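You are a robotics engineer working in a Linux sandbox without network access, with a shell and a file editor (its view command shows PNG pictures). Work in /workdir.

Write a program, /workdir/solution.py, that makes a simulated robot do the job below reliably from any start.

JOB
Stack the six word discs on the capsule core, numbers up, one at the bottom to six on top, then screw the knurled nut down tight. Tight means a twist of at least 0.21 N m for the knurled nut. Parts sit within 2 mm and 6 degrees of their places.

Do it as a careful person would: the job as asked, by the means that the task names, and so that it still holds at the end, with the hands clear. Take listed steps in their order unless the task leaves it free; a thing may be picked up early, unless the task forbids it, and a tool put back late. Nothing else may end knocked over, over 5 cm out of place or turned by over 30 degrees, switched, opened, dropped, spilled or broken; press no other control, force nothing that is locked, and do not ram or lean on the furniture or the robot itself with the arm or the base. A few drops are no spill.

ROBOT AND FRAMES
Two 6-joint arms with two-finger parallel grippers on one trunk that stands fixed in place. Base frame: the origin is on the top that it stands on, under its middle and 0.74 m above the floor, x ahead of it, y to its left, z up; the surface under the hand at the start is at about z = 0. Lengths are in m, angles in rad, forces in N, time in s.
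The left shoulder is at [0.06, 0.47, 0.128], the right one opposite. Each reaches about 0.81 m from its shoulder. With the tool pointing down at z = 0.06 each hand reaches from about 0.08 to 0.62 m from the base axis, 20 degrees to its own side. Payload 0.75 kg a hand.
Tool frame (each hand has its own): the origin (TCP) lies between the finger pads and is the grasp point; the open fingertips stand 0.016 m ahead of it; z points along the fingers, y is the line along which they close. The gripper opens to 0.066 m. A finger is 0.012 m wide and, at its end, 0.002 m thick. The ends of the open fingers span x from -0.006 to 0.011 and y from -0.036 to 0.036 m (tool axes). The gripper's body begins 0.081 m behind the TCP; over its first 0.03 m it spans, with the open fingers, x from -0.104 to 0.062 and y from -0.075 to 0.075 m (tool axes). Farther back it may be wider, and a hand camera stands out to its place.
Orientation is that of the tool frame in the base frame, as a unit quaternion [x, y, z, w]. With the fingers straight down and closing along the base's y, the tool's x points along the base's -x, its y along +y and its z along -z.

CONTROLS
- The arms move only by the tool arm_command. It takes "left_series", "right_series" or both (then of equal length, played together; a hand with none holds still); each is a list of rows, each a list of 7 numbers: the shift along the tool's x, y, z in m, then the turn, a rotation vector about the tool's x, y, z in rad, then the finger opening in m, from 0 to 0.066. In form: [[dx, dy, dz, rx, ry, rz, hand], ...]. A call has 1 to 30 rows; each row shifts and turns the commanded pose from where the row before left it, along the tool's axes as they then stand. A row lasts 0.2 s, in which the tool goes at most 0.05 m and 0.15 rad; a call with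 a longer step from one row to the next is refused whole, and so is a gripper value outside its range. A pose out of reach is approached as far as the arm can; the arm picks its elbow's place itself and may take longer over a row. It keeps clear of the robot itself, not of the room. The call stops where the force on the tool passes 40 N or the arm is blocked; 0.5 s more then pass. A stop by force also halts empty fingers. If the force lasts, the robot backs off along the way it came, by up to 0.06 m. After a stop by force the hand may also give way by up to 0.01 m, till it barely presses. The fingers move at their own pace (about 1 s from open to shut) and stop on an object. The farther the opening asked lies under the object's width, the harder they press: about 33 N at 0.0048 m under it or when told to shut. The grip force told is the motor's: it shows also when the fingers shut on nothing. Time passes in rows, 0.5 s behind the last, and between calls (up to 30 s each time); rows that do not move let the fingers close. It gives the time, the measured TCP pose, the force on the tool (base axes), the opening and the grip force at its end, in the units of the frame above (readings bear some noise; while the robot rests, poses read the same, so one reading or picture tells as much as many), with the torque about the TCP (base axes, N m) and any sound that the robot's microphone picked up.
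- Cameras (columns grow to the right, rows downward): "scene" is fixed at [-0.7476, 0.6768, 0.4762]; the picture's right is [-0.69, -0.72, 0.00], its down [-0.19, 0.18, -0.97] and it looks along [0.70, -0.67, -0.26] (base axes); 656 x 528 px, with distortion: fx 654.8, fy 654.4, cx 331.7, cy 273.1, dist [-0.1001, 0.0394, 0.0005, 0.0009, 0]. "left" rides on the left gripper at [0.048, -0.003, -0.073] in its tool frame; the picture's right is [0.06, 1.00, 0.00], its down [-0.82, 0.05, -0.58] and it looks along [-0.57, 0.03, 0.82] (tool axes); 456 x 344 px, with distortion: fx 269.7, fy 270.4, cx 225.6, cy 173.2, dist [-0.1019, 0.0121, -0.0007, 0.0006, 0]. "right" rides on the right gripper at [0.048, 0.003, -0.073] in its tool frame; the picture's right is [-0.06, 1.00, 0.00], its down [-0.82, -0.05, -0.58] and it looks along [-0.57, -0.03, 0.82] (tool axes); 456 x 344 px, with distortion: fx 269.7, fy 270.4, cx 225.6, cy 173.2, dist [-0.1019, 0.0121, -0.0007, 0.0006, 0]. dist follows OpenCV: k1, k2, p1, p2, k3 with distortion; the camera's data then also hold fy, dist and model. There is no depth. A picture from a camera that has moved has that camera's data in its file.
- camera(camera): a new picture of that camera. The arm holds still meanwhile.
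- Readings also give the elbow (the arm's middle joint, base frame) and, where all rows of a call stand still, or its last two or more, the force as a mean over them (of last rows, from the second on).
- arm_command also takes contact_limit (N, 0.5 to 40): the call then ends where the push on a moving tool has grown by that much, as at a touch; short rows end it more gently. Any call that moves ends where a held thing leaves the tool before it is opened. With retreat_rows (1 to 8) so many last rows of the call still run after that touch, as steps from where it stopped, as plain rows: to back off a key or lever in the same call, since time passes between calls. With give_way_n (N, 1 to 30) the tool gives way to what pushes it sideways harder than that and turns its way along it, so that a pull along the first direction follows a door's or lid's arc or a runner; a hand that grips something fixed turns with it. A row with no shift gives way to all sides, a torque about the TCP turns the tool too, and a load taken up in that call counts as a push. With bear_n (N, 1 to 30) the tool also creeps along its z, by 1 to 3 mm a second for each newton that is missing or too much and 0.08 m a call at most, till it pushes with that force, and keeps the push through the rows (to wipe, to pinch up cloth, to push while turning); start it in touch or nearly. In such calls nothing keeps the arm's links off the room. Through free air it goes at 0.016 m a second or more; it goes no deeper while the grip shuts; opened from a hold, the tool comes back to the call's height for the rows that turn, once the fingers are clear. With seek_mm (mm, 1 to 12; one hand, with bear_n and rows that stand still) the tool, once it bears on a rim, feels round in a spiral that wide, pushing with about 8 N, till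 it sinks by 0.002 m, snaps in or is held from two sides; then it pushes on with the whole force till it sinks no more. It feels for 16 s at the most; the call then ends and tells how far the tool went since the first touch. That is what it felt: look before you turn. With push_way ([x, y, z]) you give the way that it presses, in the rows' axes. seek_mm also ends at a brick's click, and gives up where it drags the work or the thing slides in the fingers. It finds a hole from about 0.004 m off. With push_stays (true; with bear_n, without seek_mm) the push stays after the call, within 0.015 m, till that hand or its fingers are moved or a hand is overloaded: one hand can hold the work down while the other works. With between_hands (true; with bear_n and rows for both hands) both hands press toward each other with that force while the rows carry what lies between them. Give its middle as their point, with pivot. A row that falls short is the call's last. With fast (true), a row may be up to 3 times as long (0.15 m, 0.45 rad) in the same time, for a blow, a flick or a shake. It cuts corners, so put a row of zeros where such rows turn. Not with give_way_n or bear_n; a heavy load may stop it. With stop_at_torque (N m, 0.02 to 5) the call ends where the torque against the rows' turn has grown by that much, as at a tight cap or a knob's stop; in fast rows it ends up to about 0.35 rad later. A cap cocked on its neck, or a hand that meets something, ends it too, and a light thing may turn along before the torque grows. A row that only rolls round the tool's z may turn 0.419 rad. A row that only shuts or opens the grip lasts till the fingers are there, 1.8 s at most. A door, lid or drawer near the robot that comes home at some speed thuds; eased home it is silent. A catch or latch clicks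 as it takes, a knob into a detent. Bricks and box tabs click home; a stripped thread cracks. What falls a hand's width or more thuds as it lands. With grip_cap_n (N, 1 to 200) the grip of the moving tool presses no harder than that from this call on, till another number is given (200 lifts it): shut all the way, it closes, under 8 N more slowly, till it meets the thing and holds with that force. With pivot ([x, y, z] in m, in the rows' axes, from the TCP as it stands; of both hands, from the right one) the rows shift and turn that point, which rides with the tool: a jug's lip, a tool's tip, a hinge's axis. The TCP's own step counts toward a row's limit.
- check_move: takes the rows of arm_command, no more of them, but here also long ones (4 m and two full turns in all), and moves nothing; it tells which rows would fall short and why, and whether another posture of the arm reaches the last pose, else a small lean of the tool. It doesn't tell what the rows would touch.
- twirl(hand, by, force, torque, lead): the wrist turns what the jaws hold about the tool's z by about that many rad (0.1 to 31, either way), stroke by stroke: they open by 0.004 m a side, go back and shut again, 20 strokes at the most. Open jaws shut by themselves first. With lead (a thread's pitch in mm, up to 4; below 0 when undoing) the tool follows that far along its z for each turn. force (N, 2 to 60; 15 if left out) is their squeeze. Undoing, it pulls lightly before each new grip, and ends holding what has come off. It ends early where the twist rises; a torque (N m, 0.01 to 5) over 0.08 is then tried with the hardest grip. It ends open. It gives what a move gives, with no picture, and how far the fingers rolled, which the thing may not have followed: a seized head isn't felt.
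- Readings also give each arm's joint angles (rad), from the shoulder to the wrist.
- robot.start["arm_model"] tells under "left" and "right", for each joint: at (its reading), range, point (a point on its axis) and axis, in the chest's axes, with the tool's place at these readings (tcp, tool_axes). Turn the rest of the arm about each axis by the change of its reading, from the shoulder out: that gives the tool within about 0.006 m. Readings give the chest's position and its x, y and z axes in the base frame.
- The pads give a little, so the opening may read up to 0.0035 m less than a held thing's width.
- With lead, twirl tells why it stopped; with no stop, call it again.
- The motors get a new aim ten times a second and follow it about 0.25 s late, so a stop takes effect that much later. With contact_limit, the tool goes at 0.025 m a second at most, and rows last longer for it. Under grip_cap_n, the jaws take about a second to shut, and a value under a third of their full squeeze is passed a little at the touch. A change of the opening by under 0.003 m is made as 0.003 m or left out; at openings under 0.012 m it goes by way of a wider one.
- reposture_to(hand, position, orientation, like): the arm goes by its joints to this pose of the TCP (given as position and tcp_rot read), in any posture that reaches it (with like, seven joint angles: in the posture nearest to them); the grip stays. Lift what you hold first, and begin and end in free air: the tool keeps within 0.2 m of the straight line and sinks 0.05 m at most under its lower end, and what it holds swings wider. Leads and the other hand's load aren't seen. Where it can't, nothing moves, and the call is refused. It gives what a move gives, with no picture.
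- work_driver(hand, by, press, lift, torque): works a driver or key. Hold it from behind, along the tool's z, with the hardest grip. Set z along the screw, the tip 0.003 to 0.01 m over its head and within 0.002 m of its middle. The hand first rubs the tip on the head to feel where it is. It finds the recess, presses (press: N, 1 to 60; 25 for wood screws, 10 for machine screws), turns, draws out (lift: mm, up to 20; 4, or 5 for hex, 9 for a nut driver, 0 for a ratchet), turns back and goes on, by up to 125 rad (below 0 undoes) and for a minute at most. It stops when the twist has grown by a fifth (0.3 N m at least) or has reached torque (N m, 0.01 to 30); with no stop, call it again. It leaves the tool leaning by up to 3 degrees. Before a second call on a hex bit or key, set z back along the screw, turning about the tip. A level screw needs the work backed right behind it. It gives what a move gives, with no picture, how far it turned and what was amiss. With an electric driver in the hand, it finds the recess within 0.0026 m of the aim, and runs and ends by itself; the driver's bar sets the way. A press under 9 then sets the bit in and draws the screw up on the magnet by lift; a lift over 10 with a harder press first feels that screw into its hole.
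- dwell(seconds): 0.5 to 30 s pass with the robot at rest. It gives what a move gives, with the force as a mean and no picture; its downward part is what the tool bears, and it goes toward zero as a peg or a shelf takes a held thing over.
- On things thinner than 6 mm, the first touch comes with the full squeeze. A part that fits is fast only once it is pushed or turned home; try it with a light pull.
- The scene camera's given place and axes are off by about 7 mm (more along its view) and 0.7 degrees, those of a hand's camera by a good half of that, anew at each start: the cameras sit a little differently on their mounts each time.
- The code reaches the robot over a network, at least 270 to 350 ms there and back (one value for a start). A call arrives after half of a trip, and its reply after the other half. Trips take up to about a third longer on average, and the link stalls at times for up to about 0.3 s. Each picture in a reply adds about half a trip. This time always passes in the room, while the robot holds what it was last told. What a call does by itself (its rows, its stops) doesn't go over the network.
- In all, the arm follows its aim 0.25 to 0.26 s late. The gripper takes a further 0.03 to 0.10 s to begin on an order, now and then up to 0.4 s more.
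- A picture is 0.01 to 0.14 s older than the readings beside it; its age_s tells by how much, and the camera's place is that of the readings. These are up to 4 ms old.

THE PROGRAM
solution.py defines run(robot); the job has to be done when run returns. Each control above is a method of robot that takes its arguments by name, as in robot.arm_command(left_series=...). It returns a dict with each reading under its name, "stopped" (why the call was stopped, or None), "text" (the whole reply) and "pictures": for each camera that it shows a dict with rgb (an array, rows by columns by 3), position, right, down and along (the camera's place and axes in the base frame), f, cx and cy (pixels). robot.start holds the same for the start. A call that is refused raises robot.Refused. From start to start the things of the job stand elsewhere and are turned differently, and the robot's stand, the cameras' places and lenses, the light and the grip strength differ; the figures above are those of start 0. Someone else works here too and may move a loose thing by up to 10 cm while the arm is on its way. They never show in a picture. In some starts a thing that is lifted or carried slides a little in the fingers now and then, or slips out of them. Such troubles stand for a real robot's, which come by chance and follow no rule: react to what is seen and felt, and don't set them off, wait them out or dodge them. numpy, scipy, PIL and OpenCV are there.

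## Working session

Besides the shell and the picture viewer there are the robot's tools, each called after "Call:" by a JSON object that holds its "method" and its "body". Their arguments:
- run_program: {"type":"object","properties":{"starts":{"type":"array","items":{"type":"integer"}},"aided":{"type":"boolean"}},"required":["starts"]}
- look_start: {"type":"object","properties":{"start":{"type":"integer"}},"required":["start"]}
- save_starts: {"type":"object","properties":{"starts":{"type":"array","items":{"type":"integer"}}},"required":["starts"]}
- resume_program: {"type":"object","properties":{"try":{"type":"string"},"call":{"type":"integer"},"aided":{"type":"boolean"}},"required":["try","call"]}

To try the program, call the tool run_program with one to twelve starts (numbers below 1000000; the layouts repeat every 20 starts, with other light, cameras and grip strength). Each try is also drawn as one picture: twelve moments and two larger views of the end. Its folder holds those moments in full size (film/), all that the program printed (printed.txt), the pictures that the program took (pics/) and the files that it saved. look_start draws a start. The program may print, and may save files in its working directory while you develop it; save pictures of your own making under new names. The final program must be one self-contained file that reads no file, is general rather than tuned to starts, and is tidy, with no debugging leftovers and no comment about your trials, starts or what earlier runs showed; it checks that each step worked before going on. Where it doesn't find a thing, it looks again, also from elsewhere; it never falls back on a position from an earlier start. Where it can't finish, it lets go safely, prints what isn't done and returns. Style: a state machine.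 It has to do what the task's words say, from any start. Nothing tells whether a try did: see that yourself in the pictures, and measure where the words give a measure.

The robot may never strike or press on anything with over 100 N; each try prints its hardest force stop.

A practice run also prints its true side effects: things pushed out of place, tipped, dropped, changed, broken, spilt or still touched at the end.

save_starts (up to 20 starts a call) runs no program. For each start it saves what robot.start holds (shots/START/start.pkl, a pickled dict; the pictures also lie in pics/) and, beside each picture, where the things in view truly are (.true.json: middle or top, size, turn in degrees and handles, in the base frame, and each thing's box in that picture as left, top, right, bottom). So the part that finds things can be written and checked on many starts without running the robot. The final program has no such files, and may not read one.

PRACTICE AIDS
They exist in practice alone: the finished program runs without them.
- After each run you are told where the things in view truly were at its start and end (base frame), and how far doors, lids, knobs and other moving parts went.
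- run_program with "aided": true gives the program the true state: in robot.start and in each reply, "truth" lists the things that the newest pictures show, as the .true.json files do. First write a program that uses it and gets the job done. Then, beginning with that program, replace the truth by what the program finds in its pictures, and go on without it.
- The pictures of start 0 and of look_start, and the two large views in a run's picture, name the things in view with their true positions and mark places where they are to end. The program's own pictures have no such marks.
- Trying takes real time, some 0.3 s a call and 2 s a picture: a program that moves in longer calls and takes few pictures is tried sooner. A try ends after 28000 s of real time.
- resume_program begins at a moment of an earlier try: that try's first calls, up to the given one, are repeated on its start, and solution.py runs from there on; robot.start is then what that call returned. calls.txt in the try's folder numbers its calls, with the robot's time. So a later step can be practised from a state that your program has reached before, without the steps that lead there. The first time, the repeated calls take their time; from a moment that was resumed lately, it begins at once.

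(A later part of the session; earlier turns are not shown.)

```bash
cd /workdir && sed -n 330,600p src/40_job.py; cat dev/rs.sh dev/p14.py dev/p12.py dev/sum.sh dev/build.py; ls runs | tail -30
```

```text
        self.held = self.arm.pose.relative(fit.pose)
        return fit.pose.place(self.shape.solid)

    def gripping(self):
        return self.arm.grips(self.shape)

    def carrying(self, underside):
        """The tool's pose that holds the part level, with the middle of its underside at this place."""
        stance = self.arm.stance(self.lean)
        axes = swing_onto(stance @ self.held.axes[:, 2], UP) @ stance
        return Pose(underside + UP * self.shape.height - axes @ self.held.position, axes)

    def aim(self):
        """Where the part's underside is to meet the core's tip; each failed approach tries farther aside."""
        offset = DISC_OFFSET * [1, self.arm.outward, 1] * (self.part != NUT)
        aside = turn(UP * 2.4 * self.approaches) @ [0.00015 * self.approaches, 0, 0]
        return self.holder.place(UP * CORE_TIP) + offset + aside

    def over_tip(self, height):
        return self.carrying(self.aim() + UP * height)

    def off_tip(self):
        """The way from the core's tip to the middle of the held part's underside."""
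        return self.arm.pose.carry(self.held).place(-UP * self.shape.height) - self.aim()

    def placeable(self):
        """Whether the hand can hold the part level over the core; for the nut, with the tool upright."""
        hover = self.over_tip(0.01)
        return (slant(-hover.axes) < (0.06 if self.part == NUT else MOST_LEAN + 0.1)
                and self.arm.chain.stretch(hover) < LONGEST_STRETCH)

    def measure(self, search):
        """Measure the held part and the core's holder in one picture."""
        picture = self.arm.look()
        self.track_holder(picture, self.track_held(picture), search)

    def carry(self):
        self.approaches = 0
        if self.overturned:
            return State.TURN_OVER
        if self.placeable():
            self.arm.travel(self.over_tip(0.026))
            self.measure(0.015)
        return State.ALIGN if self.placeable() else State.SET_DOWN

    def align(self):
        """Bring the part level to just above the tip, and see there how it lies to it."""
        self.arm.go(self.over_tip(0.022), self.over_tip(0.015), pace=0.008)
        for height in (0.013, 0.009) if self.part == NUT else (0.011, 0.006):
            self.lower_over_tip(height)
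            self.measure(0.008)
        if np.linalg.norm(self.off_tip()[:2]) > 0.003:
            return self.realign("the hand does not keep it over the core")
        if slant(self.arm.pose.carry(self.held).axes) > 0.07:
            return self.realign("it hangs askew in the fingers")
        return State.SEAT_NUT if self.part == NUT else State.THREAD_DISC

    def realign(self, reason):
        self.approaches += 1
        if self.approaches >= MOST_APPROACHES or not self.placeable():
            raise Trouble(reason)
        return State.ALIGN

    def lower_over_tip(self, height):
        """Steer the part down until it is at this height over the tip, or touches."""
        slack, guided = (0.0012, 0.002) if self.part == NUT else (0.0007, -0.0015)
        for count in range(40):
            miss = self.off_tip()
            if miss[2] < height or self.arm.force[2] > (TOUCH_FORCE if miss[2] < 0.0025 else PRESSING_FORCE):
                return
            entered = miss[2] < guided
            centred = np.hypot(miss[0], miss[1]) < slack + 0.15 * max(miss[2], 0) + 0.0001 * max(count - 15, 0)
            step = 0.0007 if -0.0015 < miss[2] < 0.002 else 0.0017
            self.arm.nudge(-miss * [1, 1, 0] * (not entered) - UP * step * (entered or centred))
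        raise Trouble("the hand does not come to rest over the core")

    def thread_disc(self):
        """Slide the disc down the core and let go as low as the fingertips allow."""
        arm = self.arm
        self.lower_over_tip(-0.004)
        self.measure(0.004)
        miss = self.off_tip()
        if miss[2] > -0.003 or np.linalg.norm(miss[:2]) > 0.006 or slant(arm.pose.carry(self.held).axes) > 0.2:
            return self.realign("it catches on the core's tip")
        arm.nudge(UP * min(self.stack_top() + 0.006 - CORE_TIP, miss[2]) - miss, 3)
        self.release()
        return State.INSPECT

    def release(self):
        self.held = None
        self.arm.grip(WIDE_OPEN)

    def set_down(self):
        """Lay the part on a free piece of the table, to take it anew."""
        self.tries += 1
        self.lay_down()
        return State.FIND_PART if self.tries < MOST_TRIES else State.FINISH

    def lay_down(self):
        arm, core = self.arm, self.holder.position
        taken = [core] + self.places + [seen.pose.position for seen in self.sightings]
        spots = [np.array([x, y, core[2]]) for x in np.arange(0.12, 0.21, 0.02) for y in np.arange(-0.34, 0.35, 0.02)]
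        for hand, lean in ((arm, self.lean), (self.arms[int(core[1] < 0)], 0.0)):
            spots = [spot for spot in spots
                     if hand.chain.stretch(Pose(spot + UP * 0.03, hand.stance(lean))) < EASY_STRETCH - 0.01]
        spot = max(spots, key=lambda spot: min(0.08, *(flat_distance(spot, other) for other in taken))
                   - 0.01 * flat_distance(spot, core))
        arm.travel(self.carrying(spot + UP * 0.02))
        arm.go(self.carrying(spot + UP * 0.004), pace=0.006)
        arm.settle(self.carrying(spot).position, 0.01, 0.001)
        self.release()
        self.hints = [spot]

    # ------------------------------------------------------------ the nut

    def seat_nut(self):
        """Set the nut on the core's tip and start its thread.

        The core is loose in its socket and would come up with the nut, so the nut is not lifted again.
        """
        self.strokes, self.twists = 0, []
        try:
            for approach in range(MOST_APPROACHES):
                self.lower_over_tip(-0.003)
                self.measure(0.003)
                miss = self.off_tip() * [1, 1, 0]
                if np.linalg.norm(miss) < 0.002 + 0.0003 * approach:
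                    return self.stroke()
                self.arm.nudge(UP * 0.001 - miss)
            raise Trouble("it does not sit on the core's tip")
        finally:
            self.held = None

    def stroke(self):
        """Turn the nut as far as the wrist goes, pressing on it while the thread starts."""
        self.strokes += 1
        press = {"bear_n": 3} if self.strokes <= 2 else {}
        stop = self.arm.roll(WRIST_SWING - self.arm.angles[5], 0.3, stop_at_torque=SEATING_TWIST,
                             grip_cap_n=LIGHT_SQUEEZE, **press)
        return State.TIGHTEN if stop else State.RUN_DOWN

    def run_down(self):
        if self.strokes >= MOST_STROKES:
            self.strokes = 0
            raise Trouble("it turns on without seating")
        self.regrip_nut(LIGHT_SQUEEZE)
        return self.stroke()

    def tighten(self):
        """Turn in small steps with the hardest grip, until the twist is there or the fingers wander.

        On the knurl the fingers slip and catch by turns, so a weak grip needs a longer way.
        """
        arm = self.arm
        self.regrip_nut(FULL_SQUEEZE)
        start, readings, twist = arm.pose.position, [0.0], 0.0
        while len(readings) < 30 and twist < AIMED_TWIST and flat_distance(arm.pose.position, start) < 0.0025:
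            stop = arm.roll(0.03, rest=2)
            readings.append(arm.moment[2] - WRIST_FRICTION)
            twist = max(twist, np.mean(readings[-2:]))
            if stop:
                break
        if twist < SEATING_TWIST:
            return State.RUN_DOWN
        self.twists.append(twist)
        if len(self.twists) % 4 and (len(self.twists) < 2 or max(self.twists) < AIMED_TWIST):
            return State.TIGHTEN
        self.release()
        return State.INSPECT

    def regrip_nut(self, squeeze):
        """Open, swing the wrist back, centre the fingers on the nut by sight and shut them."""
        arm, place = self.arm, self.arm.pose.position
        arm.grip(WIDE_OPEN)
        arm.settle(place, 0.005, 0.005)
        stop = arm.roll(-WRIST_SWING - arm.angles[5])
        if stop:
            raise Trouble(stop)
        nut = self.nut_on_core(arm.look())
        if nut is None:
            raise Trouble("it does not show on the core")
        self.tops.append(nut.position[2] - self.holder.position[2])
        goal = np.r_[(nut.position - arm.pose.axes[:, 0] * 0.001)[:2], self.holder.position[2] + SCREWING_HEIGHT]
        if not (arm.settle(goal, 0.0012, 0.002) or arm.settle(goal, 0.002, 0.003)):
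            raise Trouble("the fingers do not come to rest around it")
        arm.grip(0.0, grip_cap_n=squeeze)
        if not self.gripping():
            raise Trouble(f"the fingers shut to {arm.gap * 1000:.0f} mm")

    def nut_on_core(self, picture):
        """The pose of the nut's top if the picture shows it on the core, else None."""
        top = self.holder.place(UP * (NUT_STARTED + NUT_SEATED) / 2)
        fit = fit_part(picture, NUT_TOP, upright(top), picture.fingers, 0.007, 0.008)
        if fit.support < LEAST_SUPPORT or read_face(picture, fit.pose, picture.fingers).printed:
            return None
        self.track_holder(picture, fit.pose.place(prism(DISC.radius, -0.02, 0.0)), 0.005)
        return fit.pose

    # ------------------------------------------------------------ checks and troubles

    def inspect(self):
        """See what is on top of the core, and go on from there."""
        picture = self.view_core()
        if self.part == NUT:
            return self.inspect_nut(picture)
        top = self.holder.place(UP * (self.stack_top() + DISC.height))
        hidden = behind_shaft(picture, self.holder, self.stack_top() + DISC.height)
        fit = fit_part(picture, DISC, upright(top), hidden, 0.004, 0.012, 0.05)
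        face = read_face(picture, fit.pose, hidden)
        if fit.support > LEAST_SUPPORT and face.printed and (disc_by_colour(face.colour) or GREY_DISC) == self.part:
            if fit.pose.position[2] > top[2] + 0.008:
                raise Trouble("it hangs high on the core")
            self.part, self.tries, self.hints, self.refuted, self.yaws = self.part + 1, 0, [], [], []
        else:
            self.note(picture)
        self.plumb(picture)
        return State.FIND_PART

    def inspect_nut(self, picture):
        nut = self.nut_on_core(picture)
        if nut is None:
            self.plumb(picture)
            self.note(picture)
            return State.FIND_PART
        self.done = max(self.twists, default=0.0) >= TIGHT_TWIST and min(self.tops[-3:]) < NUT_STARTED - 0.0025
        self.tries += 1
        if self.tries >= MOST_TRIES or (self.done and max(self.twists) > TIGHT_TWIST + 0.03):
            return State.FINISH
        place = self.holder.place(UP * SCREWING_HEIGHT)
        self.arm.go(Pose(place + UP * 0.035, self.arm.stance()), Pose(place, self.arm.stance()), pace=0.01)
        return State.RUN_DOWN

    def recover(self):
        """Keep a part that is still in the fingers; otherwise let go and take stock."""
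        if self.holder is None:
            return State.PREPARE
        self.part_hands()
        if self.held is not None and self.gripping():
            return State.CARRY if self.tries % 3 else State.SET_DOWN
        self.hints.insert(0, self.arm.pose.position)
        self.arm.grip(max(self.arm.opening, PICK_OPENING))
        self.arm.rise()
        self.release()
        return State.INSPECT

    def finish(self):
        """Let go of everything, draw the hand clear and tell what is left undone."""
        try:
            self.part_hands()
            if self.held is not None and self.gripping():
                self.lay_down()
            if self.arm:
                self.release()
                self.arm.park()
        except (Trouble, self.robot.Refused) as trouble:
            print(f"The hand could not be drawn clear: {trouble}")
        if self.done:
            print(f"Done: six discs are stacked and the nut has taken a twist of about {max(self.twists):.2f} N m.")
        else:
            left = [f"stacking disc {disc}" for disc in range(self.part, NUT)] + ["screwing the knurled nut down tight"]
            print("Not done:", ", ".join(left))
        return State.END


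def run(robot):
    Job(robot).run()
# usage: rs.sh RUN CALL SIDE [script]
python dev/mkres.py $1 $2 && echo "SIDE='$3'" >> dev/res.py && python dev/build.py dev/res.py ${4:-dev/p14.py}
def run(robot):
    j=resumed(robot,SIDE); a=j.arm; first=j.part
    j.prepare=lambda: State.RECOVER
    fp=j.find_part
    j.find_part=lambda: fp() if j.part==first else State.FINISH
    j.run()
PLAN={}
_play=Arm.play
def play(self,rows,**o):
    j=LAST.get('job')
    if j and LAST.get('carry') and j.part in PLAN and self.opening==0 and len(rows)>3:
        k=max(1,int(round(len(rows)*PLAN.pop(j.part))))
        _play(self,rows[:k],**o)
        _play(self,[[0.]*6+[0.04]]); _play(self,[[0.]*6+[0.]]); self.forget_command()
        print('DROP of',j.part,'at',mm(self.pose.position),'call',CALLS[0])
        return 'the held thing left the tool'
    return _play(self,rows,**o)
Arm.play=play
_carry=Job.carry
def carry(self):
    LAST['job']=self; LAST['carry']=True
    try: return _carry(self)
    finally: LAST['carry']=False
Job.carry=carry
_run0=run
def run(robot):
    rng=np.random.default_rng(int(abs(robot.start['left_position'][1])*1e4))
    for p in range(1,8): PLAN[p]=float(rng.choice([.3,.4,.5,.6,.7,.8,1.]))
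    print('PLAN',PLAN)
    _run0(robot)
for d in runs/$1*; do echo "--- $d $(grep -c 'LEARN.*False' $d/trace.txt) touches; $(grep twists $d/trace.txt | tail -1 | sed 's/.*twists//') $(grep 'grip 0 gap' $d/trace.txt | tail -1 | awk '{print $7}') N"; grep -v "^   \|^==\|^Done" $d/trace.txt | cut -c1-150;  grep "^==" $d/trace.txt | awk '{printf "%s%s ", substr($2,1,4), $4}' | sed -E 's/FIND([1-6]) PICK[1-6] CARR[1-6] ALIG[1-6] THRE[1-6] INSP[1-6] /ok\1 /g; s/(RUN_7 )+/RUN+ /g'; echo; done
import sys,glob
# usage: build.py [final | extra dev files...]
parts=sorted(glob.glob('/workdir/src/*.py'))
s=''.join(open(p).read() for p in parts)
if sys.argv[1:]!=['final']:
    for f in ['dev/trace.py']+sys.argv[1:]+['dev/tail.py']: s+='\n\n'+open('/workdir/'+f).read()
open('/workdir/solution.py','w').write(s)
026_start103
026_start104
026_start105
026_start106
026_start107
027_start108
027_start109
027_start110
027_start111
027_start112
027_start113
027_start114
027_start115
027_start116
027_start117
027_start118
027_start119
028_start114
029_start116
030_start101
031_start101
032_start101
033_start101
034_start101
035_start63
036_start64
037_start62
038_start63
039_start64
040_start62
```

```bash
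cd /workdir && cat dev/trace.py | head -120; echo ------; cat runs/038_start63/trace.txt | cut -c1-200 | head -150
```

```text
import pickle, traceback, time as _time
np.set_printoptions(precision=1, suppress=True, linewidth=220)
LOG=[]; CALLS=[0]; TRUTH={}; VERBOSE=[True]; LAST={}
_print=print; _trace=open('trace.txt','w')
def print(*a):
    t=' '.join(str(x) for x in a); _trace.write(t+'\n'); _trace.flush()
    if not t.startswith(('   ','==')): _print(t)
def mm(v): return np.round(np.asarray(v)*1000,1)
def deg(R): return np.round(np.degrees(turn_vector(R)),1)
class Spy:
    def __init__(s,robot): s._r=robot; s.start=robot.start; s.Refused=robot.Refused; LOG.append(('start',robot.start)); TRUTH['now']=robot.start.get('truth')
    def __getattr__(s,name):
        f=getattr(s._r,name)
        def call(**k):
            r=f(**k); CALLS[0]+=1; LAST['time']=r.get('time',LAST.get('time'))
            if name=='camera': TRUTH['now']=r.get('truth'); LAST['pic']=r['pictures']
            else: LOG.append((name,k,r,CALLS[0]))
            if r.get('stopped') or name not in('camera','arm_command') or any(w in r['text'] for w in('sound','heard','reach')):
                print('   !![%d] %s:'%(CALLS[0],name),r.get('stopped'),{a:b for a,b in r.items() if not a.startswith(('left_','right_','chest','stopped')) and a not in('text','pictures','truth') and 'joints allow' not in a})
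            return r
        return call

_look=Arm.look
def look(self):
    p=_look(self); p.call=CALLS[0]
    LOG.append(('look',self.side,LAST['pic'][self.side],[(q.position,q.axes) for q in(p.camera,p.tool)],p.gap,TRUTH['now'],CALLS[0]))
    return p
Arm.look=look
_glide=Arm.glide
def glide(self,goals,pace,**o):
    s=_glide(self,goals,pace,**o); g=goals[-1]
    if VERBOSE[0]: print('   [%d] %s -> %s err %s %s F %s gap %.1f'%(CALLS[0],self.side[0],mm(g.position),mm(self.pose.position-g.position),deg(self.pose.axes@g.axes.T),self.force,self.gap*1000))
    return s
Arm.glide=glide
def show(tag,f,frame=None):
    p=f.pose if frame is None else frame.relative(f.pose)
    print('   [%d] %s s%.2f v%.2f %s axis %s'%(CALLS[0],tag,f.support,f.visible,mm(p.position),np.round(np.degrees(p.axes[:2,2]),1)))
def pp(p): return '%s ax %s'%(mm(p.position),np.round(np.degrees(p.axes[:2,2]),1))
def truth():
    return ' | '.join('%s %s y%.0f t%s'%(t['name'].split()[1][:4],(np.array(t['centre'])*1000).round().astype(int),t['yaw'],t['tilt']) for t in TRUTH['now'] or [] if t['name'] in('knurled nut','capsule core') or (t['name']=='word disc' and t['centre'][2]>0.0365))
def hook(cls,name,before=None,after=None):
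    f=getattr(cls,name)
    def g(self,*a,**k):
        if before: before(self,*a)
        r=f(self,*a,**k)
        if after: after(self,r,*a)
        return r
    setattr(cls,name,g)
def spyfn(name):
    f=globals()[name]
    def g(*a,**k):
        r=f(*a,**k); LAST[name]=r; LAST[name+' args']=a; return r
    globals()[name]=g
for _n in('fit_part','fit_held','fit_holder','find_holder','read_face','fit_fingers'): spyfn(_n)
def say(s): print('   [%d] %s'%(CALLS[0],s))
def sv(f): return 's%.2f v%.2f'%(f.support,f.visible)
for _s in State:
    if hasattr(Job,_s.name.lower()):
        hook(Job,_s.name.lower(),before=lambda j,_n=_s.name: (print('== %s part %d [%d] t %s cpu %.0f'%(_n,j.part,CALLS[0],LAST.get('time'),_time.process_time())),LOG.append(('state',_n,j.part,CALLS[0],j.holder and (j.holder.position,j.holder.axes)))))
hook(Arm,'calibrate',after=lambda a,r,p: say('%s mount %s n%d'%(a.side,mm(a.mount.position),len(a.mounts))))
hook(Arm,'settle',after=lambda a,r,p,*_: say('settle %s miss %s F %s'%(r,mm(a.pose.position-p),a.force)))
hook(Arm,'grip',after=lambda a,r,o: say('grip %.0f gap %.1f force %s at %s'%(o*1000,a.gap*1000,[x for x in LOG if x[0]=='arm_command'][-1][2][a.side+'_grasp_force'],mm(a.pose.position))))
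hook(Arm,'roll',after=lambda a,r,*_: say('roll q7 %.3f lead %.3f at %s F %s M %s'%(a.angles[5],a.command[5]-a.angles[5],mm(a.pose.position),a.force,np.round(a.moment*100))))
hook(Job,'thread_disc',after=lambda j,r: say('LEARN [0 0 0] %s -> aim [0 0 0]'%(r==State.INSPECT)))
hook(Job,'note',after=lambda j,r,p: say('note '+' '.join('%d%s%s'%(s.part,'?' if s.overturned else '',mm(s.pose.position).round().astype(int)) for s in r)))
hook(Job,'free_yaw',after=lambda j,r,p: say('yaw %.0f crowding %s'%(np.degrees(r),[round(100*crowding(p,j.target.place(-UP*j.shape.height),y)) for y in -j.arm.outward*np.radians(np.arange(-40,140,10))])))
for _n in('find_offered','fit_offered'):
    def _w(p,s,e,_f=globals()[_n],_n=_n):
        f=_f(p,s,e); say('%s %s expected %s now %s'%(_n,sv(f),pp(p.tool.relative(e)),pp(p.tool.relative(f.pose)))); return f
    globals()[_n]=_w
hook(Job,'realign',before=lambda j,r: say('realign '+r))
hook(Job,'pick',before=lambda j: say('arm %s lean %.2f target %s'%(j.arm.side,j.lean,mm(j.target.position))))
hook(Job,'view_core',after=lambda j,r: say('holder %s %s tilt %s'%(sv(LAST['find_holder']),pp(LAST['find_holder'].pose),deg(j.arm.tilt))))
hook(Job,'recognise',after=lambda j,r,p: say('recognised '+pp(j.target)+' overturned %s'%j.overturned))
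hook(Job,'track_target',after=lambda j,r,*a: say('target %s %s tool %s'%(sv(LAST['fit_part']),pp(j.target),pp(a[0].tool.relative(j.target)))))
hook(Job,'track_held',after=lambda j,r,*a: say('held %s %s'%(sv(LAST['fit_held']),pp(j.held))))
hook(Job,'track_holder',after=lambda j,r,*a: say('holder %s %s'%(sv(LAST['fit_holder']),pp(j.holder))))
hook(Job,'off_tip',after=lambda j,r: say('    e %s F %s'%(mm(r),j.arm.force)))
hook(Job,'nut_on_core',after=lambda j,r,p: say('nut %s printed %s in holder %s  %s'%(sv(LAST['fit_part']),LAST['read_face'].printed,r and mm(r.position-j.holder.position),truth())))
hook(Job,'inspect',after=lambda j,r: say('inspected %s top %s %s'%(sv(LAST['fit_part']),mm(LAST['fit_part'].pose.position-j.holder.position),LAST['read_face'].printed)))
hook(Job,'plumb',before=lambda j,p: LAST.update(t0=j.arm.tilt),after=lambda j,r,p: j.part>3 and say('plumb disc %s holder %s change %s tilt %s'%(sv(LAST['fit_part']),sv(LAST['fit_holder']),deg(j.arm.tilt@LAST['t0'].T),deg(j.arm.tilt))))
hook(Arm,'bend_wrist',after=lambda a,r,g,b: say('bent %s q %s err %s %s'%(a.side,np.round(a.angles*57.3),mm(a.pose.position-g.position),deg(a.pose.axes@g.axes.T))))
hook(Job,'tighten',after=lambda j,r: say('twists %s'%np.round(np.array(j.twists)*100)))
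------
== RECOVER part 2 [2] t None cpu 0
   [3] grip 66 gap 65.6 force 0.0 at [236.   45.4  84.8]
   [4] l -> [236.   45.4  90. ] err [-0.1  1.4 -6.4] [0.7 0.1 0.2] F [ 3.8 -9.9 -0.7] gap 65.6
   [5] grip 66 gap 65.6 force 0.1 at [235.8  46.9  83.7]
== INSPECT part 2 [5] t 126.2 cpu 0
   [6] l -> [235.3  76.6 110. ] err [ 0.4 -0.9 -0.1] [0.1 0.1 0.1] F [ 2.7 -8.7  0. ] gap 65.6
   [7] holder s0.93 v0.99 [234.1  47.2   2.1] ax [0.6 0.6] tilt [ 0.8 -0.9  0. ]
   [7] note 2?[276  75   8]
   [7] inspected s0.00 v0.00 top [ 1.2 29.  -9.2] False
== FIND_PART part 2 [7] t 128.3 cpu 1
   [8] l -> [236.  115.3 170. ] err [1.7 0.4 0.3] [ 0.3 -0.2 -0.1] F [ 3.3 -5.   0.1] gap 65.6
   [9] note 2?[275  77  11] 7[ 224 -137   16]
   [10] l -> [236.   45.3 170. ] err [-3.4  0.3  0.5] [-0.3  0.  -0.2] F [-2.9  8.1 -2.4] gap 65.6
   [11] note 2?[279  74   3] 7[ 227 -128   28]
   [11] arm left lean 0.00 target [279.1  73.6   2.7]
== PICK part 2 [11] t 133.6 cpu 2
   [12] l -> [279.1  71.1  79.5] err [ 2.6 -0.   3.2] [-0.3  0.   0.2] F [ 1.2 -1.2  2.6] gap 47.6
   [13] note 2?[276  76   5]
   [13] recognised [276.2  76.5   4.8] ax [-0.   0.1] overturned True
   [13] yaw -60 crowding [47, 47, 45, 41, 33, 25, 17, 9, 4, 1, 0, 0, 1, 3, 9, 20, 33, 42]
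   [14] l -> [274.   75.3  26.8] err [-1.8 -2.9 -1.5] [ 0.2  0.1 -0.1] F [ 1.2 -1.5  2.7] gap 47.6
   [15] target s0.96 v1.00 [274.9  75.6   5.2] ax [-0.2 -0.2] tool [ 3.9 -1.3 20.1] ax [-0.2 -0.1]
   [16] l -> [272.7  74.3  17.2] err [1.2 0.7 0.2] [-0.4 -0.1  0. ] F [ 0.7 -1.9  9. ] gap 47.3
   [19] settle True miss [1.  0.6 0.3] F [1.3 0.6 7.2]
   [20] target s0.92 v1.00 [274.6  75.6   4.7] ax [-0.3 -0.2] tool [ 1.1 -0.2 12.8] ax [-0.5  0.4]
   [24] settle True miss [1.1 0.2 0.7] F [ 5.1 -4.1 10.8]
   [25] grip 0 gap 28.2 force 29.0 at [271.7  73.8  17.6]
   [26] held s0.92 v0.79 [ 3.4  0.1 12.7] ax [0.2 0.6]
== CARRY part 2 [26] t 153.2 cpu 3
== TURN_OVER part 2 [26] t 153.2 cpu 3
   [27] l -> [160. 200. 200.] err [-4.4  1.5 -3.2] [ 0.2  0.1 -0.6] F [ 2.2 -6.1  1.4] gap 28.2
   [28] bent left q [ 56.  -4. 156. -37. -68. -17.] err [ 0.6 -3.5  2.1] [-0.3 -0.3  0.1]
   [29] l -> [160.   0. 170.] err [ 1.4  0.4 -0.6] [0.5 0.2 0.2] F [-0.4  6.4  0.7] gap 28.1
   [30] held s0.83 v0.79 [ 3.2  0.1 12.9] ax [ 0.2 -0.2]
   [31] r -> [ 160. -200.  200.] err [-0.7 -1.8 -2.5] [-0.4 -0.2 -0.1] F [-1.5 -5.3 -1.7] gap 47.9
   [32] bent right q [ 55.  -5. 156. -39. -66. 107.] err [2.  1.7 0. ] [-0.3 -0.6  0. ]
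   [33] r -> [ 124.1 -130.   166.1] err [-1.  -1.8  2.8] [ 0.8 -0.4 -0.2] F [ 2.6  4.6 -2.6] gap 47.9
   [34] find_offered s0.73 v1.00 expected [-38.   -4.7 116.4] ax [-0.6  0.6] now [-22.7 -11.5 115.7] ax [-2.6  3.1]
   [35] r -> [151.3 -75.3 161.6] err [ 0.1  1.  -1.3] [-0.7  0.1  0.2] F [-1.9 -3.9  0.6] gap 47.9
   [36] fit_offered s0.78 v1.00 expected [ 2.5  2.  58.4] ax [ 0.2 -0.7] now [-0.   2.4 56. ] ax [-3.  -4.5]
   [37] r -> [156.2 -67.3 158.4] err [ 0.4 -0.8 -1. ] [ 0.1 -0.1 -0.1] F [-1.7 -3.2  2.8] gap 47.9
   [38] fit_offered s0.83 v1.00 expected [ 2.9  0.9 50.3] ax [-0.1  0.1] now [ 3.   0.9 50.7] ax [2.4 1.1]
   [39] r -> [153.7 -62.3 159.3] err [0.2 0.9 3.2] [ 0.4 -0.2 -0.2] F [ 1.6  0.8 -6.6] gap 47.9
   [40] r -> [152.5 -39.8 159.5] err [-0.4 -0.5 -2.7] [-0.2  0.3  0.1] F [-1.8 -4.5  2.3] gap 47.9
   [41] target s0.80 v1.00 [150.6 -17.6 160.1] ax [  4.2 -57.1] tool [ 0.3  3.1 22.8] ax [-1.1 -1.3]
   [42] r -> [153.6 -27.  160. ] err [-0.3 -0.  -1.1] [-0.2 -0.2  0.3] F [-1.6 -5.6  1.1] gap 47.9
   [42] settle True miss [-0.3 -0.  -1.1] F [-1.6 -5.6  1.1]
   [43] target s0.82 v1.00 [151.1 -16.9 160. ] ax [  3.7 -57.2] tool [ 1.6  1.  10.2] ax [-0.4 -0.5]
   [43] settle True miss [-0.8 -0.7 -1. ] F [-1.6 -5.6  1.1]
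   [44] grip 0 gap 28.2 force 29.3 at [153.6 -26.1 158.9]
   [45] grip 66 gap 66.0 force 0.0 at [162.4  -1.6 168.9]
   [46] l -> [162.4 125.  168.9] err [-5.1  1.1  4.7] [-1.  -0.1 -0.4] F [ 3.1 -3.9 -4.1] gap 66.0
   [47] bent left q [ 69. -13. 110.   1.  83.  21.] err [ 0.6  0.1 -6.2] [1.  0.3 0.2]
   [48] l -> [240. 380. 220.] err [-2.9 -0.3 -2.6] [-0.3  0.1  0.5] F [ 4.4 -2.9  1.9] gap 66.0
   [49] r -> [ 153.6 -125.   158.9] err [-0.4 -0.2  3. ] [ 0.3  0.  -0. ] F [ 1.9  5.7 -4.4] gap 28.2
   [50] bent right q [ 70. -12. 110.  -1.  83. -20.] err [ 2.4 -1.9 -8. ] [-1.2 -0.2 -0.3]
   [51] r -> [ 160. -200.  200.] err [-1.1 -0.5  0.5] [-0.1 -0.1  0.2] F [ 1.1 -0.4 -3.9] gap 28.2
   [52] held s0.88 v0.76 [ 1.4 -0.1 10. ] ax [ 0.1 -0.4]
== SET_DOWN part 2 [52] t 214.2 cpu 5
   [53] r -> [159.8  21.4  34.8] err [ 2.7 -0.  -1. ] [-0.4 -0.3 -0.3] F [0.2 1.7 2.7] gap 28.2
   [54] r -> [159.8  21.4  18.8] err [ 0.1 -0.5 -2. ] [ 0.   0.1 -0.6] F [-0.4 -1.1  2.3] gap 28.2
   [55] settle True miss [ 0.3 -0.4  1. ] F [0.  1.5 3.1]
   [56] grip 66 gap 66.0 force 0.1 at [159.6  21.   14.9]
== FIND_PART part 2 [56] t 223.2 cpu 5
   [57] r -> [180. -50. 170.] err [0.3 0.5 0.1] [-0.1 -0.1  0.2] F [2.5 9.  0. ] gap 66.0
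   [58] note 2[170  17   3] 5[262 185  15]
   [59] r -> [180.  20. 170.] err [-1.  -0.2 -0.3] [-0.1 -0.1  0.2] F [ -2.1 -11.7  -2.6] gap 66.0
   [60] note 5[260 184  15] 2[167  19   0]
   [61] r -> [235.3  48.2 140. ] err [ 1.3 -1.9  0.1] [-0.1 -0.1  0. ] F [ -3.3 -13.3  -3.3] gap 66.0
   [62] holder s0.98 v1.00 [241.6  51.1  -2.4] ax [-1.7  1. ] tilt [1.  1.7 0. ]
   [62] note 5[253 187  15] 2[158  25  -5]
   [62] arm right lean 0.00 target [166.7  19.    0.1]
== PICK part 2 [62] t 232.6 cpu 7
   [63] r -> [166.7  21.5  79.5] err [-0.3  3.7  1. ] [ 0.2 -0.4  0.2] F [0.3 1.  3.4] gap 47.9
   [64] note 2[160  21   2]
   [64] recognised [160.5  20.8   1.6] ax [ 0. -0.] overturned False
   [64] yaw 0 crowding [0, 0, 0, 0, 0, 0, 0, 0, 0, 0, 0, 0, 0, 0, 0, 0, 0, 0]
   [65] r -> [160.5  23.3  23.6] err [ 0.2  0.7 -0.2] [ 0.   0.4 -0.2] F [0.5 3.  2.4] gap 47.9
PICK, disc 2: it does not show under the fingers
== RECOVER part 2 [66] t 240.1 cpu 8
   [67] grip 48 gap 47.9 force 0.1 at [160.7  23.8  23. ]
   [68] r -> [160.7  23.8  90. ] err [ 1.8 -1.   1.5] [-0.5 -0.4 -0.3] F [ 1.   5.9 -1.4] gap 47.9
   [69] grip 66 gap 66.0 force 0.1 at [162.8  23.   92. ]
== INSPECT part 2 [69] t 245.2 cpu 8
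   [70] r -> [237.3   3.5 130. ] err [ 0.9 -0.8  0. ] [0.3 0.4 0.3] F [ 0.1 -0.3 -3.7] gap 66.0
   [71] holder s0.94 v0.94 [238.9  53.2  -2. ] ax [-0.4  0.1] tilt [ 1.1  2.2 -0. ]
   [71] note 5[252 178  24]
   [71] inspected s0.66 v1.00 top [30.2 85.6 36.5] False
== FIND_PART part 2 [71] t 247.2 cpu 8
   [72] r -> [180. -46. 170.] err [-2.2  2.2 -1.2] [ 0.5 -0.4  0.1] F [2.3 9.1 0.9] gap 66.0
   [73] note 2[169 -69   0] 5[256 191  15]
   [74] r -> [180.  24. 170.] err [-0.2 -1.2  0.2] [-0.3  0.1  0.2] F [ -2.6 -10.7  -3.2] gap 66.0
   [75] note 5[254 188  14] 6[296 262  16]
   [76] r -> [ 180.  -139.2  170. ] err [-0.6 -0.3  0.4] [0.3 0.2 0.2] F [2.4 6.4 1.9] gap 66.0
   [77] note 2[173 -76  12] 7[ 232 -139   18]
   [78] r -> [180.  -69.2 170. ] err [-1.7 -0.1 -1.8] [-0.3  0.4 -0.3] F [-1.6 -7.  -2.3] gap 66.0
   [79] note 2[171 -72   9] 5[266 217 -12]
   [79] arm right lean 0.00 target [170.6 -71.9   9.1]
== PICK part 2 [79] t 259.9 cpu 11
   [80] r -> [170.6 -69.4  79.5] err [2.4 1.7 1.4] [ 0.3 -0.4 -0.1] F [0.1 1.3 3.1] gap 47.9
   [81] note 2[169 -72   3]
   [81] recognised [169.3 -71.8   3. ] ax [ 0. -0.] overturned False
   [81] yaw 50 crowding [0, 0, 0, 0, 0, 0, 0, 0, 0, 0, 0, 0, 0, 0, 0, 0, 0, 0]
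   [82] r -> [167.4 -70.2  25. ] err [ 1.5 -0.   1.1] [-0.2 -0.4  0.5] F [0.7 0.5 2.6] gap 47.9
   [83] target s0.94 v1.00 [169.3 -72.    1.7] ax [ 0.1 -0.7] tool [ 1.2  1.2 24.4] ax [1.  0.4]
   [84] r -> [167.4 -70.3  13.7] err [-1.4 -0.1  0.6] [-0.   0.4  0.5] F [0.7 0.5 8.9] gap 47.8
   [88] settle True miss [-1.2 -0.1  0.6] F [-3.  -7.3  8.9]
   [89] target s0.93 v1.00 [168.9 -72.5   1.2] ax [ 0.1 -1. ] tool [ 3.5 -0.1 13.1] ax [0.2 0.9]
   [89] settle True miss [-0.7  0.5  1.1] F [-3.  -7.3  8.9]
   [90] grip 0 gap 28.6 force 29.1 at [169.4 -68.6  14.2]
   [91] held s0.89 v0.79 [ 2.1 -0.1 12.5] ax [-0.2  0.5]
== CARRY part 2 [91] t 276.0 cpu 11
   [92] r -> [237.8  54.6  87.6] err [-0.6 -2.  -6. ] [-1.   0.5  0.2] F [0.9 4.6 3.2] gap 28.6
   [93] held s0.96 v0.79 [ 2.  -0.1 12.7] ax [-0.3  0.3]
   [93] holder s0.89 v0.64 [236.1  53.1  -1.9] ax [-0. -0.]
== ALIGN part 2 [93] t 281.1 cpu 12
   [94] r -> [235.9  54.2  76.8] err [0.2 0.4 1.8] [ 0.3 -0.8  0.6] F [0.8 3.  3.2] gap 28.6
   [94]     e [ 0.4  0.5 16.8] F [0.8 3.  3.2]
   [95]     e [ 0.3 -0.  14.4] F [-0.4 -0.7  1.8]
   [96]     e [-0.1 -0.  13.8] F [1.  2.3 2.3]
   [97]     e [-0.4 -0.5 11.2] F [1.6 2.9 2.4]
   [98]     e [-0.2 -0.3 10.4] F [0.1 0.  2. ]
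   [99] held s0.91 v0.79 [ 2.2 -0.1 12.5] ax [-0.6  0.2]
   [99] holder s0.89 v0.65 [235.8  53.2  -1.4] ax [-0. -0.]
   [99]     e [ 0.1 -0.6 10.1] F [0.1 0.  2. ]
   [100]     e [-0.1 -0.5  6.1] F [-1.3 -4.3  1.5]
   [101]     e [ 0.4 -0.2  4.9] F [-1.6 -4.1  0.9]
   [102] held s0.84 v0.79 [ 2.2 -0.1 12.3] ax [-1.   0.2]
   [102] holder s0.86 v0.64 [236.   53.3  -2.1] ax [-0. -0.]
   [102]     e [ 0.2 -0.4  5.7] F [-1.6 -4.1  0.9]
== THREAD_DISC part 2 [102] t 290.0 cpu 12
   [102]     e [ 0.2 -0.4  5.7] F [-1.6 -4.1  0.9]
   [103]     e [-0.1  0.4  5. ] F [0.3 1.3 1.6]
   [104]     e [0.3 1.  3.7] F [-0.2  0.4  3. ]
   [105]     e [-0.1  0.2  1.1] F [1.2 2.9 2.7]
   [106]     e [0.1 0.2 0.1] F [0.8 3.3 2.2]
   [107]     e [-0.4 -0.6 -2.3] F [2.3 3.3 3.1]
   [108]     e [-0.1 -0.4 -3.1] F [1.6 3.5 1.9]
   [109]     e [ 0.   0.2 -4.3] F [0.2 1.4 2.5]
   [110] held s0.73 v0.79 [ 2.  -0.  12.8] ax [0.4 0.6]
   [110] holder s0.85 v0.61 [235.8  53.1  -2. ] ax [-0. -0.]
   [110]     e [ 0.3  0.7 -5. ] F [0.2 1.4 2.5]
   [112] grip 66 gap 65.6 force 0.0 at [235.5  53.   42.9]
   [112] LEARN [0 0 0] True -> aim [0 0 0]
== INSPECT part 2 [112] t 301.2 cpu 12
   [113] r -> [235.8   3.1 130. ] err [-1.5  0.2  1.3] [ 0.6  0.2 -0.3] F [ 4.  11.5  1. ] gap 65.6
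   [114] holder s0.92 v0.96 [237.9  53.8  -1.6] ax [-0.2 -0.3] tilt [ 0.9  2.4 -0. ]
   [114] inspected s0.79 v0.59 top [ 0.1  1.3 24.5] True
== FINISH part 3 [114] t 303.8 cpu 12
   [115] grip 66 gap 65.6 force 0.0 at [234.3   3.1 131.5]
```

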